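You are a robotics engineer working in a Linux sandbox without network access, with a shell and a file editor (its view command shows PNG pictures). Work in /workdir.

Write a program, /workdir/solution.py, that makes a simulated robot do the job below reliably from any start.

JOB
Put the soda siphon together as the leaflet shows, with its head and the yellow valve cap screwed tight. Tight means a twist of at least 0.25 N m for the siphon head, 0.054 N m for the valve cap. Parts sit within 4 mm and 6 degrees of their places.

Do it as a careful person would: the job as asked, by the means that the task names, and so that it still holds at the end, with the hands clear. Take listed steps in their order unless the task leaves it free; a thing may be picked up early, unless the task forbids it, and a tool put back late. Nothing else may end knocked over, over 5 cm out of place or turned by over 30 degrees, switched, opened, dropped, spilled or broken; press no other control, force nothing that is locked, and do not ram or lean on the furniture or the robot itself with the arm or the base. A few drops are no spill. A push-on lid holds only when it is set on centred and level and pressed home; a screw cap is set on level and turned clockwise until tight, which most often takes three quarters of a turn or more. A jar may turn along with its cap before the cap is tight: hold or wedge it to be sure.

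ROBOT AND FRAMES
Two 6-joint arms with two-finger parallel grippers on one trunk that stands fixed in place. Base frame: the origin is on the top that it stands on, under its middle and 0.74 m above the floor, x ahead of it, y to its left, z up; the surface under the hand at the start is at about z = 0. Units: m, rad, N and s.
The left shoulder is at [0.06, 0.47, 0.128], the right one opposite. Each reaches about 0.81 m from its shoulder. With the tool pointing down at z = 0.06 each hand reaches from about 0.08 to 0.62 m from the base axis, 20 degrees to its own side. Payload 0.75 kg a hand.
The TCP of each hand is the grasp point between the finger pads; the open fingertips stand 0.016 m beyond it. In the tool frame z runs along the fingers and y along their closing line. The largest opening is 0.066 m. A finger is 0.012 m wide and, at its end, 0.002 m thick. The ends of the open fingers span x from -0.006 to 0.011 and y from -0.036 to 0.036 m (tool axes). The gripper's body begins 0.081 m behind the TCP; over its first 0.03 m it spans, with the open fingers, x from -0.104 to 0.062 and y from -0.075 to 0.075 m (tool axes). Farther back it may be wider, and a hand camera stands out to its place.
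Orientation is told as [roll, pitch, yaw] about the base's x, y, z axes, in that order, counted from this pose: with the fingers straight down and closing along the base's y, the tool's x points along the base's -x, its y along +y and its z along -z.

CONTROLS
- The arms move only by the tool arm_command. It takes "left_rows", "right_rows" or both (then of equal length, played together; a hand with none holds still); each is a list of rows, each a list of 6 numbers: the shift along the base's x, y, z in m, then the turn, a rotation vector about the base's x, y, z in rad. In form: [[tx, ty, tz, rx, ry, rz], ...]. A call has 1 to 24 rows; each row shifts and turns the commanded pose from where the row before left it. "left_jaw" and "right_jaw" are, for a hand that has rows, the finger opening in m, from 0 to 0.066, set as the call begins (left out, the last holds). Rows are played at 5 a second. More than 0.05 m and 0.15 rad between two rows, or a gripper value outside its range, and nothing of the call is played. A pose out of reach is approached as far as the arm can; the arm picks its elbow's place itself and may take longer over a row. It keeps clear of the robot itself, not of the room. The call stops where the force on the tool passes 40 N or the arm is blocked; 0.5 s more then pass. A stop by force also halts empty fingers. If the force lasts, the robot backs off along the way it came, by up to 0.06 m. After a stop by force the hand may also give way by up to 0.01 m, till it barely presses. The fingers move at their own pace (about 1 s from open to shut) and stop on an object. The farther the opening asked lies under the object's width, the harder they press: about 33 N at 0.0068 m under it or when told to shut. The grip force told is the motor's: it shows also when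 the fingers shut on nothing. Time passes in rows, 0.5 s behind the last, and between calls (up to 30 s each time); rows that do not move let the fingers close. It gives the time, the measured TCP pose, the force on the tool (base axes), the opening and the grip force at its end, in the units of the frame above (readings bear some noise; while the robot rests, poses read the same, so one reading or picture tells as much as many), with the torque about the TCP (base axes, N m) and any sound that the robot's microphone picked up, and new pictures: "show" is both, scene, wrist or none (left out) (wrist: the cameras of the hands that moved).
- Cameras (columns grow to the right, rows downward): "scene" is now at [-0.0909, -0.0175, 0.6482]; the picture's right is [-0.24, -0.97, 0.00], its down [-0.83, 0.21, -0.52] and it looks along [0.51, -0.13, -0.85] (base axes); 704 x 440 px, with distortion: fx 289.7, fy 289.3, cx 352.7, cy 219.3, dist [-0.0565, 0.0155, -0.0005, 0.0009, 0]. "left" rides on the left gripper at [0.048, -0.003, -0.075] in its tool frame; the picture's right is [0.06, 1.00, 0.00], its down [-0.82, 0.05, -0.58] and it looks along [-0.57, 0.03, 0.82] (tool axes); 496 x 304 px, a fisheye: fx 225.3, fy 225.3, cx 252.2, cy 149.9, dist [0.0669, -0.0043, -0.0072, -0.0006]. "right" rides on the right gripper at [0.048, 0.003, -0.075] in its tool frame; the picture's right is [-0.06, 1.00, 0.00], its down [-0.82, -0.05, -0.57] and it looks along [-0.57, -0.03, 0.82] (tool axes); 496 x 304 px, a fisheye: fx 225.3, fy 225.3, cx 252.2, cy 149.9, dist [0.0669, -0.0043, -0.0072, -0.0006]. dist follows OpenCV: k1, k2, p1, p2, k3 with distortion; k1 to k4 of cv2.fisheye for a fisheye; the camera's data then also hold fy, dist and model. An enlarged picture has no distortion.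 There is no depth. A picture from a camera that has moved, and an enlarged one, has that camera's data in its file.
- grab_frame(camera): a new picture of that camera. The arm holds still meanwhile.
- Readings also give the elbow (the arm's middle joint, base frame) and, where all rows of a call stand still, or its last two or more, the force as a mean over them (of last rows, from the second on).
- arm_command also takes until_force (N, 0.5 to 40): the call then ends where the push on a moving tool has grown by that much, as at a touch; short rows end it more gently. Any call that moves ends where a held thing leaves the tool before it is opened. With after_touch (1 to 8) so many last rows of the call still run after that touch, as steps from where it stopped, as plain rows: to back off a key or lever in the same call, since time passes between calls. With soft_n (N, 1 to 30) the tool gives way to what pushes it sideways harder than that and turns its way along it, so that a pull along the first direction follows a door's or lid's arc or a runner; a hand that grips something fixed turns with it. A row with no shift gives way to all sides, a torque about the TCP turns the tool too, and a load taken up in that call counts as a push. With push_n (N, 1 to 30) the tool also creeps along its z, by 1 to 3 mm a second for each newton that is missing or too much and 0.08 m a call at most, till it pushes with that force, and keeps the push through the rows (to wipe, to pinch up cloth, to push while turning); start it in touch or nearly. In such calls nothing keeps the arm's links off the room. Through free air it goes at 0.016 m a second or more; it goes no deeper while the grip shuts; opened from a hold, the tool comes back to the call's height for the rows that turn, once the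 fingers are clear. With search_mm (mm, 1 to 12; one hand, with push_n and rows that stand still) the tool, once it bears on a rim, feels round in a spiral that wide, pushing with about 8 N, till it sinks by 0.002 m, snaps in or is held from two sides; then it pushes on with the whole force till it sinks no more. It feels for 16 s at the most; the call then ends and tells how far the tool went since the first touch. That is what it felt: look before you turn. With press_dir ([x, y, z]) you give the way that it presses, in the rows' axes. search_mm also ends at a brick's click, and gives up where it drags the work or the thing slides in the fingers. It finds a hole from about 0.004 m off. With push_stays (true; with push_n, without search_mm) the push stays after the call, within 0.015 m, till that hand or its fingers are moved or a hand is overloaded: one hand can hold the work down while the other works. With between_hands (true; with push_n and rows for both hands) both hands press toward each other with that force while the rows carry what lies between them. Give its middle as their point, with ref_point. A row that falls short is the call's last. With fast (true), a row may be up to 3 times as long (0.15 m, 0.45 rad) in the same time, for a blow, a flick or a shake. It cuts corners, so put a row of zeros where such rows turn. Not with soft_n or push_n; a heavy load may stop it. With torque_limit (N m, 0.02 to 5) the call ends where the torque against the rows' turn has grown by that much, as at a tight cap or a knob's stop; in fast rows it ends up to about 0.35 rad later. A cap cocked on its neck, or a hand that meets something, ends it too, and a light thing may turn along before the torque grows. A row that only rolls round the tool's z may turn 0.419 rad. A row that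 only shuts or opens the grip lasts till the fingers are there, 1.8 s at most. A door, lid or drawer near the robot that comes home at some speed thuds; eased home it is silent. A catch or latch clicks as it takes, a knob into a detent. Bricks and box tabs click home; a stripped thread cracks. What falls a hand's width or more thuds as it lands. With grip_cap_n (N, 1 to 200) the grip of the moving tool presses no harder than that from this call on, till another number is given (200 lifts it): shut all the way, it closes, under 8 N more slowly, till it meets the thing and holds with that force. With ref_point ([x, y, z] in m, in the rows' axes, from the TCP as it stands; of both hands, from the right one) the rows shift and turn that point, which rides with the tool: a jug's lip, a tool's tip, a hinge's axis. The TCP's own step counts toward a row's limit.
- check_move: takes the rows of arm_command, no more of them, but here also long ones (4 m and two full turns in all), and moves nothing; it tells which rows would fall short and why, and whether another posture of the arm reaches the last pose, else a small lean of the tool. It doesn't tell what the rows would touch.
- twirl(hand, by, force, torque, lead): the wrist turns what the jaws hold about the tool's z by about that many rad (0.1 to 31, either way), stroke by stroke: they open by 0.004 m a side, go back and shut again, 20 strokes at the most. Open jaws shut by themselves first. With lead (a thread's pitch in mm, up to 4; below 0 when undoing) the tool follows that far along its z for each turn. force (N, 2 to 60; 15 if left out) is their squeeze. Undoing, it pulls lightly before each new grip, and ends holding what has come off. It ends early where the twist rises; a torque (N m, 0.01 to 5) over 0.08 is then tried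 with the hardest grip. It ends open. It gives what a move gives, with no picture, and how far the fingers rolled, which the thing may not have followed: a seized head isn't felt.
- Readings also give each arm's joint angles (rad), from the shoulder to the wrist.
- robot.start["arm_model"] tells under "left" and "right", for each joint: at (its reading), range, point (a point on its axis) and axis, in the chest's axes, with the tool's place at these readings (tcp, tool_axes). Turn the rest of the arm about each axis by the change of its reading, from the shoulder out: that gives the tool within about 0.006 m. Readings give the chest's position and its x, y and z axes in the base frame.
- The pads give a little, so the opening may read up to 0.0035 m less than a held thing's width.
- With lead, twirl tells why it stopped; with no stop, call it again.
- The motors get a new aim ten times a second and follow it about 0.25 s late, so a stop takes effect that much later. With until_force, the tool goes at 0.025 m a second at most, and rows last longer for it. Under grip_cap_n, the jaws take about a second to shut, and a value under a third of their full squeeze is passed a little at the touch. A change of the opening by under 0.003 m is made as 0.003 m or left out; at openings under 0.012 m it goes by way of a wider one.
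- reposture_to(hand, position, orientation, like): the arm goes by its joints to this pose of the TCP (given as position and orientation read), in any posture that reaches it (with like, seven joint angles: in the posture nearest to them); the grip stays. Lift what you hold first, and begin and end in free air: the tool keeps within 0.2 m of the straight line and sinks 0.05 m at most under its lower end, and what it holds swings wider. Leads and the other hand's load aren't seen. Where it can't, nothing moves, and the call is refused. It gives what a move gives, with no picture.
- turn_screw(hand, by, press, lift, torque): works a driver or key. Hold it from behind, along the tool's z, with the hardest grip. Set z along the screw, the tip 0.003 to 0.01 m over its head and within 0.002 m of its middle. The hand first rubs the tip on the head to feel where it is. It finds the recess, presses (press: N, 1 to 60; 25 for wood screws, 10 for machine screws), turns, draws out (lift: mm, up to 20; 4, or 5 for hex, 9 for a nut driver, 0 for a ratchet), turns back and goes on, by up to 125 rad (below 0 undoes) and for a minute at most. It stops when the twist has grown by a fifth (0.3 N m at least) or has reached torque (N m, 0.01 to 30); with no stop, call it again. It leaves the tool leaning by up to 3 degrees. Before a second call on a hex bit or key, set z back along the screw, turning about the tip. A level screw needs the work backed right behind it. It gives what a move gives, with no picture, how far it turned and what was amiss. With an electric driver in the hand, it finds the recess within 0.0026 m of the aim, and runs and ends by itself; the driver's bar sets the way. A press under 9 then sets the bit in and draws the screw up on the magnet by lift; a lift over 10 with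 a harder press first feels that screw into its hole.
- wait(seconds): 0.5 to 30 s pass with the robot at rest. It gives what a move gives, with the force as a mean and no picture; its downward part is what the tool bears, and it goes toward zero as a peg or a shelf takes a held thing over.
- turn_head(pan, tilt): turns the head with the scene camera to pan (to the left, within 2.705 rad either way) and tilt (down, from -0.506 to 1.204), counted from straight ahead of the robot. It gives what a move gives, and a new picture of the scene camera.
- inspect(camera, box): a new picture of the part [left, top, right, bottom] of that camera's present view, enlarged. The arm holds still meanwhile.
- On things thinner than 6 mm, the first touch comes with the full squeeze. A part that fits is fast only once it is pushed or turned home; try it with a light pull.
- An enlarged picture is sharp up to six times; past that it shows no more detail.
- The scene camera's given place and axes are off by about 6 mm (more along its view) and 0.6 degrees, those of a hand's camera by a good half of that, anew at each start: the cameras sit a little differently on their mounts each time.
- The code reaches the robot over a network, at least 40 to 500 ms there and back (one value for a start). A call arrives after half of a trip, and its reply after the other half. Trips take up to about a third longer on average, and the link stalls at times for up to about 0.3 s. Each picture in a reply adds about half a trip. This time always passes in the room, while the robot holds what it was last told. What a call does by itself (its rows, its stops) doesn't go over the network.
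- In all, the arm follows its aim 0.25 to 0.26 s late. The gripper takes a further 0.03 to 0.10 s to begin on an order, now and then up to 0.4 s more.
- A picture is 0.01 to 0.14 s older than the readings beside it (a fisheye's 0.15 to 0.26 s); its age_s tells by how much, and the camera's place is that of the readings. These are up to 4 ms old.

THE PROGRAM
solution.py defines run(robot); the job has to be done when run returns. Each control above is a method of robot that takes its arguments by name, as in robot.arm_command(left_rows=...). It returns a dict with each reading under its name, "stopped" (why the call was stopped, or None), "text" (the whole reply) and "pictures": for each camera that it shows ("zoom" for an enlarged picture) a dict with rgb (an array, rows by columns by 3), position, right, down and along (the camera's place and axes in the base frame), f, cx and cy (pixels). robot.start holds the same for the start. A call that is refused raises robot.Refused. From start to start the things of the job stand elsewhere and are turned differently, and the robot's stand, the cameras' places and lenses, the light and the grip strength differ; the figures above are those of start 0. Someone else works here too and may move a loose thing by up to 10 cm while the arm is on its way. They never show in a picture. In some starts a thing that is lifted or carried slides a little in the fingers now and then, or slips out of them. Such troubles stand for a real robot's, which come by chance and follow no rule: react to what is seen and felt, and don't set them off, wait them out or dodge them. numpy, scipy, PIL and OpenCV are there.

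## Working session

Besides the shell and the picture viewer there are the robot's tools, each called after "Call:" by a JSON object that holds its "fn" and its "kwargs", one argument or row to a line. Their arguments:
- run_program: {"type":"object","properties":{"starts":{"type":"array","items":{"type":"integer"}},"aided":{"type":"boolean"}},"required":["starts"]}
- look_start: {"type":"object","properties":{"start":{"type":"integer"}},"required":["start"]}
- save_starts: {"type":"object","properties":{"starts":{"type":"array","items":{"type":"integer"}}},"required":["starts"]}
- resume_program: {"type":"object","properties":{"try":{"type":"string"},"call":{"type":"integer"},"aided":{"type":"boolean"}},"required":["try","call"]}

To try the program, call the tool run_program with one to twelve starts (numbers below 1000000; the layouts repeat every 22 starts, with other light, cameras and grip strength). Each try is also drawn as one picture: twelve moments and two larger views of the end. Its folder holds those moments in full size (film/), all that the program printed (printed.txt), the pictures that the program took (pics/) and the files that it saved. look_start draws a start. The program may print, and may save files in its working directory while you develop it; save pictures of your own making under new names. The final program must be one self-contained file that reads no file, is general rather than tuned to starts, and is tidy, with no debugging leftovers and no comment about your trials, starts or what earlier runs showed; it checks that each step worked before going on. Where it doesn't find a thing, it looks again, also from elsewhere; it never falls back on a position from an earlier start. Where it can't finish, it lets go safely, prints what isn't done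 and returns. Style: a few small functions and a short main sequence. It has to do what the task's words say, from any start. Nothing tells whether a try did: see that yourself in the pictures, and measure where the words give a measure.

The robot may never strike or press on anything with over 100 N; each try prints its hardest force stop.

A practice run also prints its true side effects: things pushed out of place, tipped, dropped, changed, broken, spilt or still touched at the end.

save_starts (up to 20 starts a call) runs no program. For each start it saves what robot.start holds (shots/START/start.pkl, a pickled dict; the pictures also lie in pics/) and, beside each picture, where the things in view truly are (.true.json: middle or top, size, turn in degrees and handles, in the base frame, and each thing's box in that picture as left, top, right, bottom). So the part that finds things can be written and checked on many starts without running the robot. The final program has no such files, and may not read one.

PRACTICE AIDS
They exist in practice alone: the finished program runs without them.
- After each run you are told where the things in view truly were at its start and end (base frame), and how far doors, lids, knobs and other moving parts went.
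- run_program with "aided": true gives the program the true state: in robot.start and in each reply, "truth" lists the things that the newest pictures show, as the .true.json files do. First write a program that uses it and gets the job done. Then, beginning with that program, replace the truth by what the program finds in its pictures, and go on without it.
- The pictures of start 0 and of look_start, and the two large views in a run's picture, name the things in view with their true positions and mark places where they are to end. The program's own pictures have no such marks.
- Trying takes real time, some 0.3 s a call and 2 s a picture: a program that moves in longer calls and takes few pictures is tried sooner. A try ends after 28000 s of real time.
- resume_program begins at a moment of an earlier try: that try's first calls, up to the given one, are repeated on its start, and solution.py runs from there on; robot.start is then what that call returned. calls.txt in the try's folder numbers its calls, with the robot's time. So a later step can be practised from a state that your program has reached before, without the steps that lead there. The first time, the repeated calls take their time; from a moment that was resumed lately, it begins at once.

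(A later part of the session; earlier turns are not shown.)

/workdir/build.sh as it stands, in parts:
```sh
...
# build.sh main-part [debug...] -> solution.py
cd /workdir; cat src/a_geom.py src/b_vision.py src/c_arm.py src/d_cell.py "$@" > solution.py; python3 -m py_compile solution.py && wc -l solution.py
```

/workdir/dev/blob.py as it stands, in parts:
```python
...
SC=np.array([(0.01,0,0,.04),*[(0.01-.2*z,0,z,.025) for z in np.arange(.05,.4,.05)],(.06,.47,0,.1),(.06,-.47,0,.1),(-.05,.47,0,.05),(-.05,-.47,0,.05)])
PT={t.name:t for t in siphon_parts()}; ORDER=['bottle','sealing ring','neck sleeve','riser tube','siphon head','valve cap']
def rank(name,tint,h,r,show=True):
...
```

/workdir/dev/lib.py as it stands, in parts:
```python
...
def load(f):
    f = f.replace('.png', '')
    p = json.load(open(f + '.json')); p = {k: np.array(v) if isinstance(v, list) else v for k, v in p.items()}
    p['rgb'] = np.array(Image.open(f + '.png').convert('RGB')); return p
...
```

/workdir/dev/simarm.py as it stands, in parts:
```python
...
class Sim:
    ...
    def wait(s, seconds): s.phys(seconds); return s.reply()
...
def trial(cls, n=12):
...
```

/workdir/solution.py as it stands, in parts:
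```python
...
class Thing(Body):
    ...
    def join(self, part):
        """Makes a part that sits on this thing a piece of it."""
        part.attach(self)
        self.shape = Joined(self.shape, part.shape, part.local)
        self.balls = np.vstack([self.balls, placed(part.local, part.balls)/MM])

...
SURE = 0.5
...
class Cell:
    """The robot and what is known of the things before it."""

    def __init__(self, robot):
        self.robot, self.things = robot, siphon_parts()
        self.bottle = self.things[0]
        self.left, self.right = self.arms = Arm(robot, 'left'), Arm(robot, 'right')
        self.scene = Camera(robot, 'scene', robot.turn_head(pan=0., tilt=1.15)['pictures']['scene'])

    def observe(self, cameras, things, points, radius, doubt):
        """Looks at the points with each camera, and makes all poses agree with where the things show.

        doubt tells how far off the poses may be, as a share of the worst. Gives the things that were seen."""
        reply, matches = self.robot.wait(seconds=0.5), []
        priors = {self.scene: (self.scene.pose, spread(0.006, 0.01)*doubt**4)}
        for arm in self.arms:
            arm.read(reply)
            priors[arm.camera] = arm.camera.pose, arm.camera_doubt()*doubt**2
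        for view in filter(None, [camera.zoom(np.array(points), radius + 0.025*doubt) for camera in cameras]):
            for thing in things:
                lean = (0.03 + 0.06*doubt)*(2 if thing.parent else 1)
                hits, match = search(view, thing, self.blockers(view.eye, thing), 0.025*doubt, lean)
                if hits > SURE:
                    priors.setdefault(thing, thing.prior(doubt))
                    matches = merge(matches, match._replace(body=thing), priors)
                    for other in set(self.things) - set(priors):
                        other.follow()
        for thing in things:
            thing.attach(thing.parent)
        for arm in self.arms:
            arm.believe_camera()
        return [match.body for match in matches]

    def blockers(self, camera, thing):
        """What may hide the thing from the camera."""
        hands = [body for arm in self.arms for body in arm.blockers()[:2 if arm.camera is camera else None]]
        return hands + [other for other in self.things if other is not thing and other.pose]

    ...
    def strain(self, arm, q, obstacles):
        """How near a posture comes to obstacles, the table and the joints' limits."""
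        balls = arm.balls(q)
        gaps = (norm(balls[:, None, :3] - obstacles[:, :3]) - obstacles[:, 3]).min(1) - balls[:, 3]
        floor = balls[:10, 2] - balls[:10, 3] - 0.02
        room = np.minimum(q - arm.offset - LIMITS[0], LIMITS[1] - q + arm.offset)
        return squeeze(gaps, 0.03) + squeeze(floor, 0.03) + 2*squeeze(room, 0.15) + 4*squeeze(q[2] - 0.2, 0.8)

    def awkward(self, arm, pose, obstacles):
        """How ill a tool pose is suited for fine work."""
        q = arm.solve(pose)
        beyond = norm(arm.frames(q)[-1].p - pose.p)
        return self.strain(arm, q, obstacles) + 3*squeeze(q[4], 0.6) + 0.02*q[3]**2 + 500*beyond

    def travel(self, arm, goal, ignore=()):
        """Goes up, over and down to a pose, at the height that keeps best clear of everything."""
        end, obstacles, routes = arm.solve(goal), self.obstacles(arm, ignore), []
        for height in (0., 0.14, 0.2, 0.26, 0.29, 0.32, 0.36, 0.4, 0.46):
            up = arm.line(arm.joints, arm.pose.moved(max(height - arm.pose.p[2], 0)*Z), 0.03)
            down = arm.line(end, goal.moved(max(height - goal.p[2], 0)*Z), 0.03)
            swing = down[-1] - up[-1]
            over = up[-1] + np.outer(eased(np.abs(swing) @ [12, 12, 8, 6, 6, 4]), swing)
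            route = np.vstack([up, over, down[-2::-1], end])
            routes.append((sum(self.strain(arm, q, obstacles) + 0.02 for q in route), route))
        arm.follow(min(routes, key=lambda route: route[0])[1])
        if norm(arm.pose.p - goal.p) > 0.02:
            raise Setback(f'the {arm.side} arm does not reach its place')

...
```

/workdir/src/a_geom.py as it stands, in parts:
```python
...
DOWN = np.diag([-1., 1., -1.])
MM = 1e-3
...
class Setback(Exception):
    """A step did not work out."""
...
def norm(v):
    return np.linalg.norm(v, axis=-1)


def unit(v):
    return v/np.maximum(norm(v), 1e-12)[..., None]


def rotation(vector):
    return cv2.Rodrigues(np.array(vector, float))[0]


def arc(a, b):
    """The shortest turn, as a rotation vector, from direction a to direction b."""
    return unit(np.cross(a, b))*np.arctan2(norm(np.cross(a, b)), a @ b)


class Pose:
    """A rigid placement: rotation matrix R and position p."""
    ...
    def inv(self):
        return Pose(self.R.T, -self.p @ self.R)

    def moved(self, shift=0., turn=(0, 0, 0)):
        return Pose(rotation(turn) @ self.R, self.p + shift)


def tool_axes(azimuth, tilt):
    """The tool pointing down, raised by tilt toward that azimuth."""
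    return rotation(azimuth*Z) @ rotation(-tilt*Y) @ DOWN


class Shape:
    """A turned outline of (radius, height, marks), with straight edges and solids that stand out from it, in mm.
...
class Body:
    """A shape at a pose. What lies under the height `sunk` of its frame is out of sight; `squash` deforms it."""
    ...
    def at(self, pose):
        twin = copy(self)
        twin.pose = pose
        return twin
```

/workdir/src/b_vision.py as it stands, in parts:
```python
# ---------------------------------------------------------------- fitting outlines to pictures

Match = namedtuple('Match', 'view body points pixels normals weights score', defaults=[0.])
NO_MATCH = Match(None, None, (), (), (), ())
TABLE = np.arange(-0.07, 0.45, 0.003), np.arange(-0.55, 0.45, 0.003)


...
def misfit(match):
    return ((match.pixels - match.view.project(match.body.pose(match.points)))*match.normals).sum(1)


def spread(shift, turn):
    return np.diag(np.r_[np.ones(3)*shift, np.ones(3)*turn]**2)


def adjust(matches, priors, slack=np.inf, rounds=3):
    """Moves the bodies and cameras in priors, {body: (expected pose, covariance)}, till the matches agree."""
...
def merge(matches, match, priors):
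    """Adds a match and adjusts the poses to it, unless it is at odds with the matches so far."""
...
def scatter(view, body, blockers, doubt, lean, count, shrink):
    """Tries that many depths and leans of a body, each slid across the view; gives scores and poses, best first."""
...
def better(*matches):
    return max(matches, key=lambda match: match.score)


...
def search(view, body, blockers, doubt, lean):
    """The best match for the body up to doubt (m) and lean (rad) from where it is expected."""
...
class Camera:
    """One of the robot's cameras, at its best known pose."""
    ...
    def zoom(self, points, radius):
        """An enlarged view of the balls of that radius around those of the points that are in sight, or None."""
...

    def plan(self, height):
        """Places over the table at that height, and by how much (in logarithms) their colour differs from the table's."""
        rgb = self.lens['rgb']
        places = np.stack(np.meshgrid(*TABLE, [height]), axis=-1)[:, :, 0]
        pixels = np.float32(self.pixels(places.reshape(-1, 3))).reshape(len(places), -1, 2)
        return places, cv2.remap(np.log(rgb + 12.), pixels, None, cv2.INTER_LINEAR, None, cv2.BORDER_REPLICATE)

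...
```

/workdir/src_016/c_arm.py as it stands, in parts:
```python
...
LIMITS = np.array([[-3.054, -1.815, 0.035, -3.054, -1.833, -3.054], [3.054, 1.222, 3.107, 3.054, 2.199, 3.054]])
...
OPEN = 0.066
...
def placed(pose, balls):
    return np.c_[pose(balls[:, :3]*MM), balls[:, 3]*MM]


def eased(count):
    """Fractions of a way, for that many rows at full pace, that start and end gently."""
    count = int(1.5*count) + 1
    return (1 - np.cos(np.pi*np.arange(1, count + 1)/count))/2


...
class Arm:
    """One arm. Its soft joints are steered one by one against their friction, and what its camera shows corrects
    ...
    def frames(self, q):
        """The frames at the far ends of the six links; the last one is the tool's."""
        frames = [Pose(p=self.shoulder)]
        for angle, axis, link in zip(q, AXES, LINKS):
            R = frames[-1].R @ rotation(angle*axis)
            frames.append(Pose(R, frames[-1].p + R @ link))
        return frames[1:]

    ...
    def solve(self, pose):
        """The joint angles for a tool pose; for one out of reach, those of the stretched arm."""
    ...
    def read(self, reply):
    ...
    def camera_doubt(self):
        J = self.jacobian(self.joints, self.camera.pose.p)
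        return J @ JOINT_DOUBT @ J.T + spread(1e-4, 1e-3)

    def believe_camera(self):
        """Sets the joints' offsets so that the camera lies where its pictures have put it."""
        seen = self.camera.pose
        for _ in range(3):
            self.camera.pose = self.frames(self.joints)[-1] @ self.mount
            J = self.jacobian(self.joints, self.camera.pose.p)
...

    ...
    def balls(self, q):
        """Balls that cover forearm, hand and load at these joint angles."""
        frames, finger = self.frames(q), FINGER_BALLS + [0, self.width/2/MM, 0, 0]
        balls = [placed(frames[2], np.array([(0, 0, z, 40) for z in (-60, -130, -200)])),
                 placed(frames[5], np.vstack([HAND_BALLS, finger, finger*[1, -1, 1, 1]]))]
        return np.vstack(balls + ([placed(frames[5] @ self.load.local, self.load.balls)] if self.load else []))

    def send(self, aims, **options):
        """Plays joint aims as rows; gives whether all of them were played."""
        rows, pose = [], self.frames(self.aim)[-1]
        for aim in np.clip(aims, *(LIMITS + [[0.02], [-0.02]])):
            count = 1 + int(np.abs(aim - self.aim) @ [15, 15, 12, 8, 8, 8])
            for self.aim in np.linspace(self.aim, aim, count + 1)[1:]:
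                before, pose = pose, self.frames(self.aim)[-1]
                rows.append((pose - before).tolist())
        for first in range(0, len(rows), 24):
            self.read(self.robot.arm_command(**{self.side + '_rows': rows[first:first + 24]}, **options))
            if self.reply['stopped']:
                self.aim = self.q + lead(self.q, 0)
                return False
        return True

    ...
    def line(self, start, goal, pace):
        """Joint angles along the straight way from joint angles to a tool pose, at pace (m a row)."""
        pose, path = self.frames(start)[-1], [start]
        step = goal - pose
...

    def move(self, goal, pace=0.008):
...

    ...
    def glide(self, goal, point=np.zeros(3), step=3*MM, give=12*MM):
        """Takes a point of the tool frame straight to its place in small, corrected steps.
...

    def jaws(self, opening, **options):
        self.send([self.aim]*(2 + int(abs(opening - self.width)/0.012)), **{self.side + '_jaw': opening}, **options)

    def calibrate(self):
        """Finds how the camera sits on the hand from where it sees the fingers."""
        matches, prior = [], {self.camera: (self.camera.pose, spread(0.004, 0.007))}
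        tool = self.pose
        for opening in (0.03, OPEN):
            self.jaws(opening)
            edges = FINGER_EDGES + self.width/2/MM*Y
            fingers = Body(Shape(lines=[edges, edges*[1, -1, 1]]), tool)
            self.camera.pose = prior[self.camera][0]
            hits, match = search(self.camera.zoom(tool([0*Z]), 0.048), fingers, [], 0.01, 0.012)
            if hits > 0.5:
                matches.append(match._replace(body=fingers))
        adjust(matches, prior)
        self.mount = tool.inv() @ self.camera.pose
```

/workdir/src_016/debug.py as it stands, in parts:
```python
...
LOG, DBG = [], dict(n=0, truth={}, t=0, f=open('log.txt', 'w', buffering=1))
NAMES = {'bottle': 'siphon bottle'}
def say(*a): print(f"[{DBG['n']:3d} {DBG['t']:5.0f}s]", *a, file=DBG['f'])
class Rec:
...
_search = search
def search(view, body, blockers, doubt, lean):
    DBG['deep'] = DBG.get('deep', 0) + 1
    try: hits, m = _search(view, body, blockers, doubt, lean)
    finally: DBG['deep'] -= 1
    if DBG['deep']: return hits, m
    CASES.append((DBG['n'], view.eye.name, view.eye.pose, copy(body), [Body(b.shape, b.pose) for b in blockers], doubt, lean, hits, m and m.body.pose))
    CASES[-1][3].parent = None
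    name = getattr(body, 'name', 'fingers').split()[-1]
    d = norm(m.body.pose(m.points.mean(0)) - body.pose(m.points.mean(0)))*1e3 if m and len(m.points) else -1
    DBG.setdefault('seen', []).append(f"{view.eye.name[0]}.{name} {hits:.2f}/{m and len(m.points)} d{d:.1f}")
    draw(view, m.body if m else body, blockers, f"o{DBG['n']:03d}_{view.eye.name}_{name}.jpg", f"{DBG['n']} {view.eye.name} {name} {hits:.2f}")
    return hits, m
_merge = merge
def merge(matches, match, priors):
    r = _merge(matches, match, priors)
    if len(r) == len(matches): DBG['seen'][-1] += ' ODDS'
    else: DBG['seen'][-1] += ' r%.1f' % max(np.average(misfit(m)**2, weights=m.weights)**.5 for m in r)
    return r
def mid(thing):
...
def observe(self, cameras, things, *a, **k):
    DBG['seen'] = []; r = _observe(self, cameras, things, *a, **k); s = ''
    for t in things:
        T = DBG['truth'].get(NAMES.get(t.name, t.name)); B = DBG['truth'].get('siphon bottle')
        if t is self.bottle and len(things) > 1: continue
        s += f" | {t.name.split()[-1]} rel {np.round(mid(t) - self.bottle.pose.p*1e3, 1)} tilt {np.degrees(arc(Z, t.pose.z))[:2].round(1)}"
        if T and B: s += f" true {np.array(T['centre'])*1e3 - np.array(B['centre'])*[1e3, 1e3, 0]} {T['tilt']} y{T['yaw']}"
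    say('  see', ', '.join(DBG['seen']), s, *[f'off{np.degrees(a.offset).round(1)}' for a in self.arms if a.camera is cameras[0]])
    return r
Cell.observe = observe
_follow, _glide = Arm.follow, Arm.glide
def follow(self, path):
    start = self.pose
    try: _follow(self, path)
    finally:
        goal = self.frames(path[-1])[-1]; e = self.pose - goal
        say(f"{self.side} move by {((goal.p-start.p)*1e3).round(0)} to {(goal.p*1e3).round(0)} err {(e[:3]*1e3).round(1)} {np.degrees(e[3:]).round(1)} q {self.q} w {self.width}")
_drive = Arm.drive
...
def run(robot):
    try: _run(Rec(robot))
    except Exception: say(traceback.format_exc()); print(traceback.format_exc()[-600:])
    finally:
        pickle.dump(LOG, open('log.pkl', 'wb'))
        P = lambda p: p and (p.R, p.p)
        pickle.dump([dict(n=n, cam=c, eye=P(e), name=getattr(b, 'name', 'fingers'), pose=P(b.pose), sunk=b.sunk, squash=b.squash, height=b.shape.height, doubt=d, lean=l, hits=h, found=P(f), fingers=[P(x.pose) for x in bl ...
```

```bash
cd /workdir; python3 - <<'E'
p='src/b_vision.py'; s=open(p).read()
a=s.index("    def plan(")
s=s[:a]+'''    def patches(self, tint, height, radius, screens):
        """Places at that height where a patch of that size has most of the tint, best first.

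        The tint weighs the logarithms of red, green and blue. Places behind the screens (balls) are left out."""
        rgb = self.robot.grab_frame(camera=self.name)['pictures'][self.name]['rgb']
        places, cells = np.stack(np.meshgrid(*TABLE, [height]), axis=-1)[:, :, 0], radius/0.003
        pixels = np.float32(self.pixels(places.reshape(-1, 3))).reshape(len(places), -1, 2)
        plan = cv2.remap(np.log(rgb + 12.) @ tint, pixels, None, cv2.INTER_LINEAR, None, cv2.BORDER_REPLICATE)
        plan = cv2.morphologyEx(plan, cv2.MORPH_TOPHAT, np.ones((int(2.6*cells),)*2))
        rise = cv2.GaussianBlur(plan, (0, 0), 0.7*cells) - cv2.GaussianBlur(plan, (0, 0), 2*cells)
        rise *= np.where((places[..., 0] > 0.25 - height/2) & (places[..., 1] < -0.04), 0.5, 1)  # the leaflet's pictures
        peaks = (rise == cv2.dilate(rise, np.ones((11, 11)))) & (rise > 0.005)
        places = places[peaks][np.argsort(-rise[peaks])]
        off_ray = norm(np.cross(unit(places - self.pose.p)[:, None], screens[:, :3] - self.pose.p))
        return places[np.all(off_ray > screens[:, 3], axis=1)]


'''
open(p,'w').write(s)

p='src/c_arm.py'; s=open(p).read()
s=s.replace("""            count = 1 + int(np.abs(aim - self.aim) @ [15, 15, 12, 8, 8, 8])
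""","""            step = self.frames(aim)[-1] - pose
            count = 1 + int(max(norm(step[:3])/0.04, norm(step[3:])/0.13, *np.abs(aim - self.aim)/0.13))
""")
s=s.replace("""            hits, match = search(self.camera.zoom(tool([0*Z]), 0.048), fingers, [], 0.01, 0.012)
            if hits > 0.5:
""","""            match = search(self.camera.zoom(tool([0*Z]), 0.048), fingers, [], 0.012, 0.012)
            if match.score > SURE:
""")
s=s.replace("""    def jaws(self""","""    def roll(self, angle, pace, advance=0., **options):
        \"\"\"Turns the wrist at pace (rad a row) while the tool goes ahead; gives whether it got all the way.\"\"\"
        end = self.solve(self.frames(self.aim)[-1] @ Pose(p=advance*Z))
        end[5] = self.aim[5] + angle
        return self.send(np.linspace(self.aim, end, int(abs(angle)/pace) + 2)[1:], **options)

    def jaws(self""")
open(p,'w').write(s)

p='src/b_vision.py'; s=open(p).read()
s=s.replace("NO_MATCH = Match(None, None, (), (), (), ())\n","NO_MATCH = Match(None, None, (), (), (), ())\nSURE = 0.5\n")
open(p,'w').write(s)
E
cat > src/d_cell.py <<'E'
# ---------------------------------------------------------------- the things of the job

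def column(heights, radius):
    return [(0, 0, z, radius) for z in heights]


# What a thing is like. Lengths are in its own frame, whose origin is the middle of the face that it sits on.
#   shape, balls: its outline, and balls (mm) that cover it
#   level, sunk: the height of its origin as it stands ready, and the height under which the block hides it
#   tint, mark: its colour, and the height and radius of the patch that shows it
#   pad, hold, width, force, tilts: the point of the tool that takes it, at what height, how wide it is there,
#       how hard it may be squeezed, and the tilts of the tool that suit
#   seat, entry, lifts: the height of its place on the part below, how far over that the two first meet,
#       and the heights over that place by which it is lowered
#   pitch, torque: for a threaded part, its thread's pitch and the twist that it is tightened with
KINDS = {
    'bottle': dict(
        shape=Shape([(0, 0), (46, 0, 'cs'), (46, 15, 'cs'), (46, 134.5, 's'), (42, 146, 's'), (35.3, 154, 's'),
                     (22, 172, 's'), (18.6, 180, 's'), (18.5, 186, 'cs'), (18.5, 209), (19, 209, 's'), (19, 220),
                     (18, 222, 'c'), (15, 222, 'c'), (13.5, 220.5, 'c'), (13.5, 170), (0, 170)]),
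        balls=column((40, 80, 120), 48) + column((160,), 32) + column((190, 210), 20),
        tint=(-1, 0, 1), mark=(0.11, 0.045), pad=(0, 0, 0.006), hold=0.186, width=0.037, tilts=(-1.57, -1.65, -1.5)),
    'neck sleeve': dict(
        shape=Shape([(9.4, -50), (11.8, -50), (12.8, -49, 'cs'), (12.8, 0), (17.5, 0, 'cs'), (17.5, 5, 'c'),
                     (10.6, 5, 'c'), (9.4, 3.8, 'c'), (9.4, -50)]),
        balls=column((-5,), 18) + column((-35,), 15), level=0.056, sunk=-0.022,
        tint=(-0.5, 0, 1), mark=(0.005, 0.0175), pad=(0.002, 0, 0.009), hold=0.0025, width=0.035,
        tilts=(0.6, 0.5, 0.7, 0.8, 0.9), seat=0.222, entry=0.05, lifts=(0.038, 0.007)),
    'sealing ring': dict(
        shape=Shape([(4.7, -6), (8.7, -6), (8.7, 0), (17.5, 0, 'cs'), (17.5, 8, 'c'), (6.2, 8, 'c'), (4.7, 6.5, 'c'),
                     (4.7, -6)]),
        balls=column((4,), 18), level=0.034, sunk=0.,
        tint=(1, -1, 0), mark=(0.008, 0.0175), pad=(0.0035, 0, 0.012), hold=0.006, width=0.034, force=8,
        tilts=(0.5, 0.6, 0.7, 0.8), seat=0.005, entry=0.006, lifts=(0.002,)),
    'riser tube': dict(
        shape=Shape([(0, -190.5), (4, -190.5, 'cs'), (4, 0), (9, 0, 'cs'), (8.9, 13.5, 'c'), (2.5, 13.5, 'c'), (0, 13.5)]),
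        balls=column(range(5, -190, -21), 10), level=0.1965, sunk=-0.1625,
        tint=(-0.6, 0, 1), mark=(0.011, 0.009), pad=(0.002, 0, 0.009), hold=0.007, width=0.018,
        tilts=(0.9, 0.8, 0.7, 1.0, 1.1, 1.2, 1.3), seat=0.008, entry=0.1905, lifts=(0.178, 0.11, 0.04, 0.007)),
    'siphon head': dict(
        shape=Shape([(19.5, 0), (24.8, 0, 'cs'), (24.8, 29.2, 'c'), (21.5, 29.2, 'cs'), (21.5, 45, 'c'), (20.1, 52, 'o'),
                     (10.9, 60, 'c'), (4.9, 60, 's'), (4.9, 69.8), (3.9, 71, 'c'), (0, 71), (0, 42), (19.5, 42)],
                    lines=[[(x, side*y, z), (x2, side*y, z2)] for side in (1, -1)
                           for x, x2, y, z, z2 in ((22, 40, 6.9, 52.5, 49.5), (-24, -34, 5.3, 45, 44))],
                    solids=[[*product([19], (-6.6, 6.6), (48, 52.6)), *product([57], (-6.6, 6.6), (42, 46.2))],
                            [*product((-20, -42), (-4.9, 4.9), [44]), *product((-20, -42), (-3, 3), (40, 48))]]),
        balls=column((22, 50), 25) + [(42, 0, 46, 16), (-46, 0, 36, 18)],
        tint=(-1, 0, 0.7), mark=(0.035, 0.025), hold=0.014, width=0.0496,
        seat=0.205, entry=0.044, lifts=(0.036, 0.02, 0.007), pitch=0.0025, torque=0.15),
    'valve cap': dict(
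        shape=Shape([(5, 0), (9.85, 0, 'cs'), (9.9, 16.5, 'o'), (9.72, 17.22, 'o'), (9.21, 17.76, 'o'), (8.4, 18, 'o'),
                     (0, 18), (0, 14), (5, 14)]),
        balls=column((10,), 12),
        tint=(0, 0.9, -1), mark=(0.012, 0.009), hold=0.008, width=0.02, force=15,
        seat=0.061, entry=0.01, lifts=(0.,), pitch=0.001, torque=0.06)}


class Thing(Body):
    """A thing of the job. It stands on the table, or rides on a parent (a hand or the bottle) at the pose `local`."""

    level, sunk, pad, force, tilts, pitch = 0., -1., (0, 0, 0.012), 200, (0.,), 0.

    def __init__(self, name):
        self.name, self.pose, self.parent, self.local, self.squash = name, None, None, None, np.eye(3)
        vars(self).update(KINDS[name])

    def attach(self, parent):
        self.parent, self.local = parent, parent and parent.pose.inv() @ self.pose

    def follow(self):
        if self.parent:
            self.pose = self.parent.pose @ self.local

    def upright(self, position):
        return Pose(self.pose.moved(turn=arc(self.pose.z, Z)).R, position)

    def prior(self, doubt):
        if self.parent:
            return self.pose, spread(0.03*doubt, 0.06*doubt)
        return self.upright([*self.pose.p[:2], self.level]), np.diag(np.array([4*MM, 4*MM, 0.3*MM, 0.004, 0.004, 0.3])**2)

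    def rests(self, spot):
        """The poses in which it may stand with its mark at that spot."""
        return [Pose(rotation(spin*Z), [*spot[:2], self.level]) for spin in SPINS[::1 if len(self.shape.lines) else 99]]


# ---------------------------------------------------------------- seeing and moving in the cell

WIDE, FAIR, CLOSE = 1., 0.35, 0.18
SPINS = np.radians(np.arange(0, 360, 10))
ROBOT = np.array([(0.01, 0, 0, 0.055), *((0.01 - 0.2*z, 0, z, 0.035) for z in np.arange(0.05, 0.6, 0.05)),
                  *((x, y, z, r) for y in (0.47, -0.47) for x, z, r in ((0.06, 0, 0.1), (0.06, 0.1, 0.06), (-0.05, 0, 0.06)))])
LEAFLET = np.array([(0.27 + 0.5*z, y, z, 0.03) for y in np.arange(-0.65, -0.09, 0.05) for z in np.arange(0, 0.26, 0.05)])


def squeeze(margin, enough):
    return np.sum(np.maximum(1 - np.asarray(margin)/enough, 0)**2)


def gaps(balls, obstacles):
    return (norm(balls[:, None, :3] - obstacles[:, :3]) - obstacles[:, 3]).min(1) - balls[:, 3]


class Cell:
    """The robot and what is known of the things before it."""

    def __init__(self, robot):
        self.robot, self.things = robot, [Thing(name) for name in KINDS]
        self.bottle = self.things[0]
        self.left, self.right = self.arms = Arm(robot, 'left'), Arm(robot, 'right')
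        self.scene = Camera(robot, 'scene', robot.turn_head(pan=0., tilt=1.15)['pictures']['scene'])

    def other(self, arm):
        return self.left if arm is self.right else self.right

    def blockers(self, camera, thing):
        """What may hide the thing from the camera."""
        hands = [body for arm in self.arms for body in arm.blockers()[:2 if arm.camera is camera else None]]
        return hands + [other for other in self.things if other is not thing and other.pose]

    def observe(self, cameras, things, points, radius, doubt):
        """Looks at the points with each camera, and makes all poses agree with where the things show.

        doubt tells how far off the poses may be, as a share of the worst. Gives the matches that were used."""
        reply, matches = self.robot.wait(seconds=0.5), []
        priors = {self.scene: (self.scene.pose, spread(0.006, 0.01)*doubt**4)}
        for arm in self.arms:
            arm.read(reply)
            priors[arm.camera] = arm.camera.pose, arm.camera_doubt()*doubt**2
        views = [view for camera in cameras if (view := camera.zoom(np.array(points), radius + 0.025*doubt))]
        for thing in things:
            found = []
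            for view in views:
                wide = CLOSE if any(m.view is view and m.body is thing.parent for m in matches) else doubt
                lean = (0.03 + 0.06*wide)*(2 if thing.parent else 1)
                found.append(search(view, thing, self.blockers(view.eye, thing), 0.025*wide, lean))
            for match in sorted((m for m in found if m.score > SURE), key=lambda m: -m.score*len(m.points)):
                priors.setdefault(thing, thing.prior(doubt))
                matches = merge(matches, match._replace(body=thing), priors)
            for other in set(self.things) - set(priors):
                other.follow()
        for thing in things:
            thing.attach(thing.parent)
        for arm in self.arms:
            arm.believe_camera()
        return matches

    def locate(self, camera, thing):
        """Looks for a thing's outline on the patches of its colour; gives whether it was found."""
        screens = np.vstack([ROBOT[ROBOT[:, 2] < 0.38], *self.balls_of_things([thing])])*[1, 1, 1, 0.75]
        best, blockers, (height, radius) = NO_MATCH, self.blockers(camera, thing), thing.mark
        for spot in camera.patches(thing.tint, thing.level + height, radius, screens)[:10]:
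            if best.score < 0.7 and (view := camera.zoom(spot - np.outer([-1, 0, 1], max(height - 0.04, 0)*Z), radius + 0.045)):
                trials = [trial for pose in thing.rests(spot) for trial in scatter(view, thing.at(pose), blockers, 0.035, 0, 2, 4)]
                for _, pose in sorted(trials, key=lambda trial: -trial[0])[:1]:
                    ray = pose(height*Z) - camera.pose.p
                    pose = pose.moved(ray*(thing.level - pose.p[2])/ray[2])
                    best = better(best, search(view, thing.at(pose), blockers, 0.015, 0.08))
        thing.attach(None)
        thing.pose = best.body.pose if best.score > SURE else None
        for _ in range(3*bool(thing.pose)):
            adjust([best._replace(body=thing)], {thing: thing.prior(WIDE)})
        return bool(thing.pose)

    def balls_of_things(self, ignore):
        return [placed(thing.pose, np.array(thing.balls)) for thing in self.things if thing.pose and thing not in ignore]

    def obstacles(self, arm, ignore=(), with_other=True):
        other = self.other(arm)
        return np.vstack([ROBOT, LEAFLET, *self.balls_of_things([arm.load, *ignore]), *[other.balls(other.joints)]*with_other])

    def strain(self, arm, q, obstacles):
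        """How near a posture comes to obstacles, the table and the joints' limits."""
        balls = arm.balls(q)
        floor = balls[:10, 2] - balls[:10, 3] - 0.02
        room = np.minimum(q - arm.offset - LIMITS[0], LIMITS[1] - q + arm.offset)
        return squeeze(gaps(balls, obstacles), 0.03) + squeeze(floor, 0.03) + 2*squeeze(room, 0.15) + 4*squeeze(q[2] - 0.2, 0.8)

    def awkward(self, arm, pose, obstacles):
        """How ill a tool pose is suited for fine work."""
        q = arm.solve(pose)
        beyond = norm(arm.frames(q)[-1].p - pose.p)
        return self.strain(arm, q, obstacles) + 3*squeeze(q[4], 0.6) + 0.02*q[3]**2 + 500*beyond

    def travel(self, arm, goal):
        """Goes up, over and down to a pose, at the height that keeps best clear of everything."""
        end, obstacles, routes = arm.solve(goal), self.obstacles(arm), []
        for height in (0., 0.14, 0.2, 0.26, 0.29, 0.32, 0.36, 0.4, 0.46):
            up = arm.line(arm.joints, arm.pose.moved(max(height - arm.pose.p[2], 0)*Z), 0.03)
            down = arm.line(end, goal.moved(max(height - goal.p[2], 0)*Z), 0.025)
            swing = down[-1] - up[-1]
            over = up[-1] + np.outer(eased(norm(swing*[14, 14, 12, 10, 10, 9])), swing)
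            route = np.vstack([up, over, down[-2::-1], end])
            routes.append((sum(self.strain(arm, q, obstacles) + 0.02 for q in route), route))
        arm.follow(min(routes, key=lambda route: route[0])[1])
        if norm(arm.pose.p - goal.p) > 0.02:
            raise Setback(f'the {arm.side} arm does not reach its place')

    def park(self, arm):
        goal = Pose(tool_axes(0, -0.1), [0.27, 0.45, 0.27] if arm is self.left else [0.22, -0.45, 0.33])
        if norm(arm.pose.p - goal.p) > 0.03:
            self.travel(arm, goal)


E
sed -i 's/placed(frames\[5\] @ self.load.local, self.load.balls)/placed(frames[5] @ self.load.local, np.array(self.load.balls))/' src/c_arm.py
cat > src/e_job.py <<'E'
# ---------------------------------------------------------------- the steps of the job

def grip_pose(part, spin, tilt):
    """The tool's pose in the part's frame."""
    axes = tool_axes(spin, tilt)
    return Pose(axes, part.hold*Z - axes @ part.pad)


def backed(pose, distance):
    return pose.moved(distance*(0.2*Z - pose.z))


def seat_of(cell, part, below):
    """Where a part's origin belongs."""
    return cell.bottle.pose((below.local.p if below.parent else 0) + part.seat*Z)


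def placing(cell, arm, part, below, grip, obstacles):
    """The best way round to hold a part over its seat: its cost, and the part's pose on the seat."""
    options = []
    for seat in (Pose(rotation(spin*Z), seat_of(cell, part, below)) for spin in SPINS):
        cost = sum(cell.awkward(arm, seat.moved(lift*Z) @ grip, obstacles) for lift in (0.01, part.entry + 0.015))
        options.append((cost + 2*abs(arm.solve(seat @ grip)[5] + STROKE)*bool(part.pitch), seat))
    return min(options, key=lambda option: option[0])


def choose_grip(cell, arms, part, below=None):
    """The arm and the grip that suit best both for taking a part and for setting it on its seat."""
    options = []
    for arm, (rank, tilt) in product(arms, enumerate(part.tilts)):
        obstacles = cell.obstacles(arm, [part], below is None)
        later = placing(cell, arm, part, below, grip_pose(part, 0, tilt), obstacles)[0] if below else 0
        for spin in SPINS:
            grip, askew = grip_pose(part, spin, tilt), 8*np.sin(spin)**2*len(part.shape.lines)
            pose = part.pose @ grip
            cost = sum(cell.awkward(arm, p, obstacles) for p in (pose, backed(pose, 0.06), pose.moved(0.03*Z)))
            options.append((cost + later + askew + 0.1*rank, arm, grip))
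    return min(options, key=lambda option: option[0])[1:]


def look_at(cell, arm, part, doubt):
    points = part.pose(np.outer([part.hold, part.shape.height - 0.015], Z))
    if not cell.observe([arm.camera], [part], points, min(part.shape.radius + 0.014, 0.033), doubt):
        if doubt == WIDE:
            raise Setback(f'the {part.name} is not where it was seen')
        look_at(cell, arm, part, WIDE)


def grasp(cell, arm, part, grip):
    """Closes in on a part under the hand's camera and takes hold of it."""
    arm.jaws(min(OPEN, part.width + 0.026))
    cell.travel(arm, backed(part.pose @ grip, 0.065))
    for back, doubt in ((0.025, WIDE), (0., FAIR), (0., CLOSE)):
        look_at(cell, arm, part, doubt)
        (arm.move if back else arm.glide)(backed(part.pose @ grip, back))
    clamp(arm, part)


def clamp(arm, part):
    arm.jaws(0., grip_cap_n=part.force)
    if abs(arm.width + 0.0015 - part.width) > 0.005:
        raise Setback(f'the fingers missed the {part.name}')


def let_go(arm, part, distance):
    arm.jaws(min(OPEN, part.width + 0.018))
    arm.load = None
    arm.move(backed(arm.pose, distance))


def fetch(cell, arms, part, below):
    """Lifts a part from where it stands; gives the arm that has it."""
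    if part.parent in arms:
        return part.parent
    arm, grip = choose_grip(cell, arms, part, below)
    cell.park(cell.other(arm))
    grasp(cell, arm, part, grip)
    part.attach(arm)
    if part.name == 'sealing ring':
        part.squash = np.eye(3) - (1 - (arm.width + 0.0004)/0.035)*np.outer(part.local.R[1], part.local.R[1])
    depth = max(0, part.sunk - part.shape.corners[:, 1].min())
    arm.load, part.sunk = part, -1.
    arm.glide(arm.pose.moved((depth + 0.008)*Z), step=5*MM)
    look_at(cell, arm, part, FAIR)
    return arm


def watch(cell, arm, hand, tilt):
    """Sets an arm's camera to look at the bottle's neck from the side, clear of the other hand at that pose."""
    other = cell.other(arm)
    obstacles = np.vstack([cell.obstacles(arm), other.balls(other.solve(hand))])
    poses = [Pose(tool_axes(spin, tilt), cell.bottle.pose.p + 0.28*Z) for spin in SPINS]
    poses = [pose.moved(-0.12*unit(pose.z*[1, 1, 0])) for pose in poses]
    arm.jaws(OPEN)
    cell.travel(arm, min(poses, key=lambda pose: cell.awkward(arm, pose, obstacles) + 0.3*abs(pose.z @ hand.z - 0.5)))
    if not cell.observe([arm.camera], [cell.bottle], cell.bottle.pose([0.2*Z]), 0.05, WIDE):
        raise Setback('the bottle is not where it was seen')


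def line_up(cell, arm, part, below, lift, doubt):
    """Looks from all sides; gives the tool's pose, and the point to steer, for the part at lift over its seat."""
    cameras, things = [arm.camera, cell.other(arm).camera, cell.scene], [*dict.fromkeys([cell.bottle, below, part])]
    mouth = seat_of(cell, part, below) + max(part.entry + part.shape.corners[:, 1].min(), 0)*Z
    matches = cell.observe(cameras, things, [mouth - 0.015*Z, mouth + 0.025*Z], 0.035, doubt)
    together = any(a.view is b.view and a.body is part and b.body is not part for a, b in product(matches, matches))
    if not together and (part.pose.p - seat_of(cell, part, below))[2] > part.entry:
        if doubt == WIDE:
            raise Setback(f'no camera shows the {part.name} over the {below.name}')
        return line_up(cell, arm, part, below, lift, WIDE)
    goal = part.upright(seat_of(cell, part, below) + lift*Z) @ part.local.inv()
    return goal, part.local(-min(part.entry, lift)*Z)


def set_on(cell, arm, part, below):
    """Carries the held part to the bottle and lowers it into its place, watched by the other hand's camera."""
    grip = part.local.inv()
    seat = placing(cell, arm, part, below, grip, cell.obstacles(arm, [part], False))[1]
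    watch(cell, cell.other(arm), seat @ grip, -1.9 if part.pitch else 0.7)
    cell.travel(arm, seat.moved((part.entry + (0.016 if part.pitch else 0.03))*Z) @ grip)
    arm.move(line_up(cell, arm, part, below, part.entry + 0.012, WIDE)[0])
    arm.glide(*line_up(cell, arm, part, below, part.entry + 0.006, FAIR))
    for lift in part.lifts:
        step = (3 if part.entry - lift < 0.02 or part.pitch else 6)*MM
        arm.glide(*line_up(cell, arm, part, below, lift, CLOSE), step=step, give=2*step)
    line_up(cell, arm, part, below, lift, CLOSE)
    if (part.pose.p - seat_of(cell, part, below))[2] > lift + 0.0025 + 2*part.pitch + 0.002*bool(part.pitch):
        raise Setback(f'the {part.name} does not go down into its place')


def check_seat(cell, part, below):
    cameras = [cell.left.camera, cell.right.camera, cell.scene]
    matches = cell.observe(cameras, [cell.bottle, part], part.pose([0*Z]), 0.045, FAIR)
    error = part.pose - part.upright(seat_of(cell, part, below))
    if part not in [match.body for match in matches] or norm(error[:3]) > 0.003 or norm(error[3:]) > 0.08:
        raise Setback(f'the {part.name} does not sit in its place')


def stack(cell, part, below):
    arm = fetch(cell, cell.arms, part, below)
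    set_on(cell, arm, part, below)
    part.pose, part.squash = part.upright(seat_of(cell, part, below)), np.eye(3)
    part.attach(cell.bottle)
    let_go(arm, part, 0.04)
    check_seat(cell, part, below)


def hold_bottle(cell):
    grasp(cell, cell.left, cell.bottle, choose_grip(cell, [cell.left], cell.bottle)[1])


def make_room(cell):
    """Carries the bottle to the nearest free place where the right hand can work on its top."""
    bottle, arm = cell.bottle, cell.left
    places = bottle.pose.p + np.array([*product(*[np.arange(-0.2, 0.2, 0.005)]*2, [0])])
    reach, way = norm((places - cell.right.shoulder)[:, :2]), norm(places - bottle.pose.p)
    if norm((bottle.pose.p - cell.right.shoulder)[:2]) > 0.435:
        cell.park(cell.right)
        loose = np.vstack([ROBOT, LEAFLET, *cell.balls_of_things([t for t in cell.things if t is bottle or t.parent])])
        free = gaps(np.c_[places + 0.03*Z, 0*way + 0.046], loose) > 0.03
        shift = places[np.argmin(way + (reach > 0.425) + (places[:, 0] < 0.125) + 3*~free)] - bottle.pose.p
        hold_bottle(cell)
        start = arm.pose
        arm.glide(start.moved(0.01*Z), give=0.03)
        arm.glide(start.moved(0.01*Z + shift), step=5*MM, give=0.03)
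        arm.glide(start.moved(shift - 0.001*Z))
        bottle.pose = bottle.pose.moved(shift)
        for thing in cell.things:
            thing.follow()
        let_go(arm, bottle, 0.06)


STROKE = 2.8


def wind_back(cell, arm, part):
    """Lets go of a threaded part, turns the hand back as far as it can, over a lever if there is one, and grips anew."""
    start, lever = arm.pose, len(part.shape.lines) > 0
    angles = np.linspace(arm.q[5] + STROKE, 1, 50)
    angle = next(a for a in angles if not lever or abs(part.pose.R[:, 0] @ start.R @ rotation(-a*Z) @ Y) < 0.5)
    part.pose = part.pose.moved(0)
    arm.jaws(min(OPEN, part.width + 0.018))
    if lever:
        arm.move(start.moved(0.052*Z), 0.012)
    arm.roll(-angle, 0.125)
    goal = start @ Pose(rotation(-angle*Z))
    if lever:
        arm.move(goal.moved(0.008*Z), 0.012)
    arm.glide(goal)
    clamp(arm, part)


def tighten(cell, arm, part):
    for _ in range(8):
        angle = STROKE - arm.aim[5]
        part.attach(arm)
        free = arm.roll(angle, 0.06, part.pitch*angle/(2*np.pi), torque_limit=part.torque)
        part.follow()
        part.attach(cell.bottle)
        tell(cell, part)
        if not free:
            return probe(cell, arm, part)
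        wind_back(cell, arm, part)
    raise Setback(f'the {part.name} does not get tight')


def screw(cell, part, below):
    arm = cell.right
    if part.parent is cell.bottle:
        cell.park(cell.left)
        grasp(cell, arm, part, choose_grip(cell, [arm], part)[1])
    else:
        fetch(cell, [arm], part, below)
        make_room(cell)
        set_on(cell, arm, part, below)
        arm.load = None
        part.attach(cell.bottle)
    hold_bottle(cell)
    tighten(cell, arm, part)
    let_go(arm, part, 0.045 if len(part.shape.lines) else 0.02)
    let_go(cell.left, cell.bottle, 0.07)
    part.local = Pose(part.local.moved(turn=arc(part.local.z, Z)).R, part.local.p*Z)
    check_seat(cell, part, below)
    part.local = Pose(part.local.moved(turn=arc(part.local.z, Z)).R, part.local.p*Z)


def back_off(cell):
    """Gets both hands clear of everything; a part that is carried stays in the hand."""
    for arm in cell.right, cell.left:
        if arm.load and abs(arm.width + 0.0015 - arm.load.width) > 0.005:
            arm.load.attach(None)
            arm.load = None
        if arm.load:
            arm.glide(arm.pose.moved(np.clip(0.26 + arm.load.entry/2 - arm.load.pose.p[2], 0, arm.load.entry + 0.01)*Z), step=6*MM)
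        elif arm.pose.p[2] < 0.32:
            arm.jaws(OPEN)
            arm.move(backed(arm.pose, 0.04))
    for arm in cell.arms:
        cell.park(arm)
        arm.offset = np.zeros(6)


def survey(cell, part):
    """Finds the bottle and the loose parts; the bottle and that part are also looked for with the hands' cameras."""
    for thing in cell.things:
        if thing.parent in cell.arms or thing.parent and thing is not part:
            thing.follow()
        elif not (thing.pose and cell.observe([cell.scene], [thing], thing.pose([thing.mark[0]*Z]), 2*thing.mark[1], WIDE)):
            if not cell.locate(cell.scene, thing) and thing in (cell.bottle, part):
                seek(cell, thing)


def seek(cell, thing):
    for arm, spin in product(cell.arms, (0, 1.5, -1.5)):
        if not arm.load:
            cell.travel(arm, Pose(tool_axes(spin, 0), [0.15, 0.55*arm.shoulder[1], 0.3]))
            found = cell.locate(arm.camera, thing)
            cell.park(arm)
            if found:
                return
    raise Setback(f'the {thing.name} is nowhere to be seen')


def get_ready(cell):
    for arm in cell.arms:
        arm.move(Pose(DOWN, arm.pose.p - 0.03*X + 0.03*np.sign(arm.shoulder[1])*Y), 0.02)
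        cell.park(arm)
        arm.calibrate()


def run(robot):
    cell = Cell(robot)
    bottle, sleeve, ring, tube, head, cap = cell.things
    steps = [(stack, sleeve, bottle), (stack, ring, sleeve), (stack, tube, ring), (screw, head, bottle), (screw, cap, head)]
    get_ready(cell)
    survey(cell, sleeve)
    for step, part, below in steps[:NSTEPS]:
        say('=====', part.name)
        for attempt in range(3):
            try:
                if attempt or not part.pose:
                    back_off(cell)
                    survey(cell, part)
                step(cell, part, below)
                break
            except Setback as setback:
                say('SETBACK', setback)
                print(f'Setback: {setback}')
        else:
            break
    back_off(cell)


E
cat > src/t1.py <<'E'
NSTEPS = 0
def tell(cell, part):
    R = cell.right; T = {t['name']: t for t in cell.robot.grab_frame(camera='scene').get('truth') or []}; b = T.get('siphon bottle'); T = T.get(part.name)
    say(f"q6 {R.q[5]:.3f} lag {R.aim[5]-R.q[5]:.3f} T {R.reply['right_wrist_torque'][2]} LT {R.reply['left_wrist_torque'][2]} Fz {R.reply['right_force'][2]} z {part.pose.p[2]*1e3:.1f}", T and (T['foot_top_z'], T['yaw'], T['tilt']) or '', b and b['yaw'])
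def probe(cell, R, part):
    top = 0.55 if part.pitch > 0.002 else 0.2
    for i in range(40):
        R.send([R.aim + [0, 0, 0, 0, 0, 0.012 if top > .3 else 0.006]]*3)
        if i % 3 == 0: tell(cell, part)
        else: say(f"q6 {R.q[5]:.3f} lag {R.aim[5]-R.q[5]:.3f} T {R.reply['right_wrist_torque'][2]} LT {R.reply['left_wrist_torque'][2]}")
        if R.reply['right_wrist_torque'][2] > top or R.q[5] > 2.93: break
    tell(cell, part)
E
python3 - <<'E'
p='/workdir/src/debug.py'; s=open(p).read()
s=s.replace("""def say(*a): print(f"[{DBG['n']:3d} {DBG['t']:5.0f}s]", *a, file=DBG['f'])""","""T0 = time.time()
def say(*a): print(f"[{DBG['n']:3d} {DBG['t']:4.0f}s {time.time()-T0:4.0f}w {time.process_time():3.0f}c]", *a, file=DBG['f'])""")
s=s.replace("""    try: hits, m = _search(view, body, blockers, doubt, lean)
    finally: DBG['deep'] -= 1
    if DBG['deep']: return hits, m
""","""    try: M = _search(view, body, blockers, doubt, lean)
    finally: DBG['deep'] -= 1
    hits, m = M.score, M if M.body else None
""")
s=s.replace("""f"{DBG['n']} {view.eye.name} {name} {hits:.2f}")
    return hits, m""","""f"{DBG['n']} {view.eye.name} {name} {hits:.2f}")
    return M""")
s=s.replace("[Body(b.shape, b.pose) for b in blockers]","[copy(b) for b in blockers]")
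s=s.replace("""fingers=[P(x.pose) for x in bl if isinstance(x.shape, Hull)])""","""fingers=[P(x.pose) for x in bl if isinstance(x.shape, Hull)], others=[(x.name, P(x.pose)) for x in bl if hasattr(x, 'name')])""")
s=s.replace("""    if len(r) == len(matches): DBG['seen'][-1] += ' ODDS'
    else: DBG['seen'][-1] += ' r%.1f' % max(np.average(misfit(m)**2, weights=m.weights)**.5 for m in r)
""","""    if len(r) == len(matches): DBG['seen'].append(f'ODDS {match.view.eye.name[0]}.{match.body.name.split()[-1]}')
""")
s=s.replace("""f"{view.eye.name[0]}.{name} {hits:.2f}/{m and len(m.points)} d{d:.1f}")""","""f"{view.eye.name[0]}.{name[:3]} {hits*100:.0f}/{m and len(m.points) or 0} d{d:.1f}")""")
s=s.replace("""    for t in things:
        T = DBG""","""    for t in things[-1:]:
        T = DBG""")
s=s.replace("""s += f" | {t.name.split()[-1]} rel {np.round(mid(t) - self.bottle.pose.p*1e3, 1)} tilt""","""s += f" | {np.round(mid(t) - (self.bottle.pose.p*1e3 if self.bottle.pose else 0), 1)} tilt""")
s=s.replace("""Cell.observe = observe
""","""Cell.observe = observe
_locate = Cell.locate
def locate(self, camera, thing):
    DBG['seen'] = []; r = _locate(self, camera, thing); T = DBG['truth'].get(NAMES.get(thing.name, thing.name))
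    say('  locate', ', '.join(DBG['seen']), r and (mid(thing).round(0), round(np.degrees(np.arctan2(thing.pose.R[1, 0], thing.pose.R[0, 0])) - 90)), T and (np.array(T['centre'])*1e3, T['yaw']))
    return r
Cell.locate = locate
""")
open(p,'w').write(s)
E
./build.sh src/e_job.py src/t1.py src/debug.py
```

```text
1204 solution.py
```

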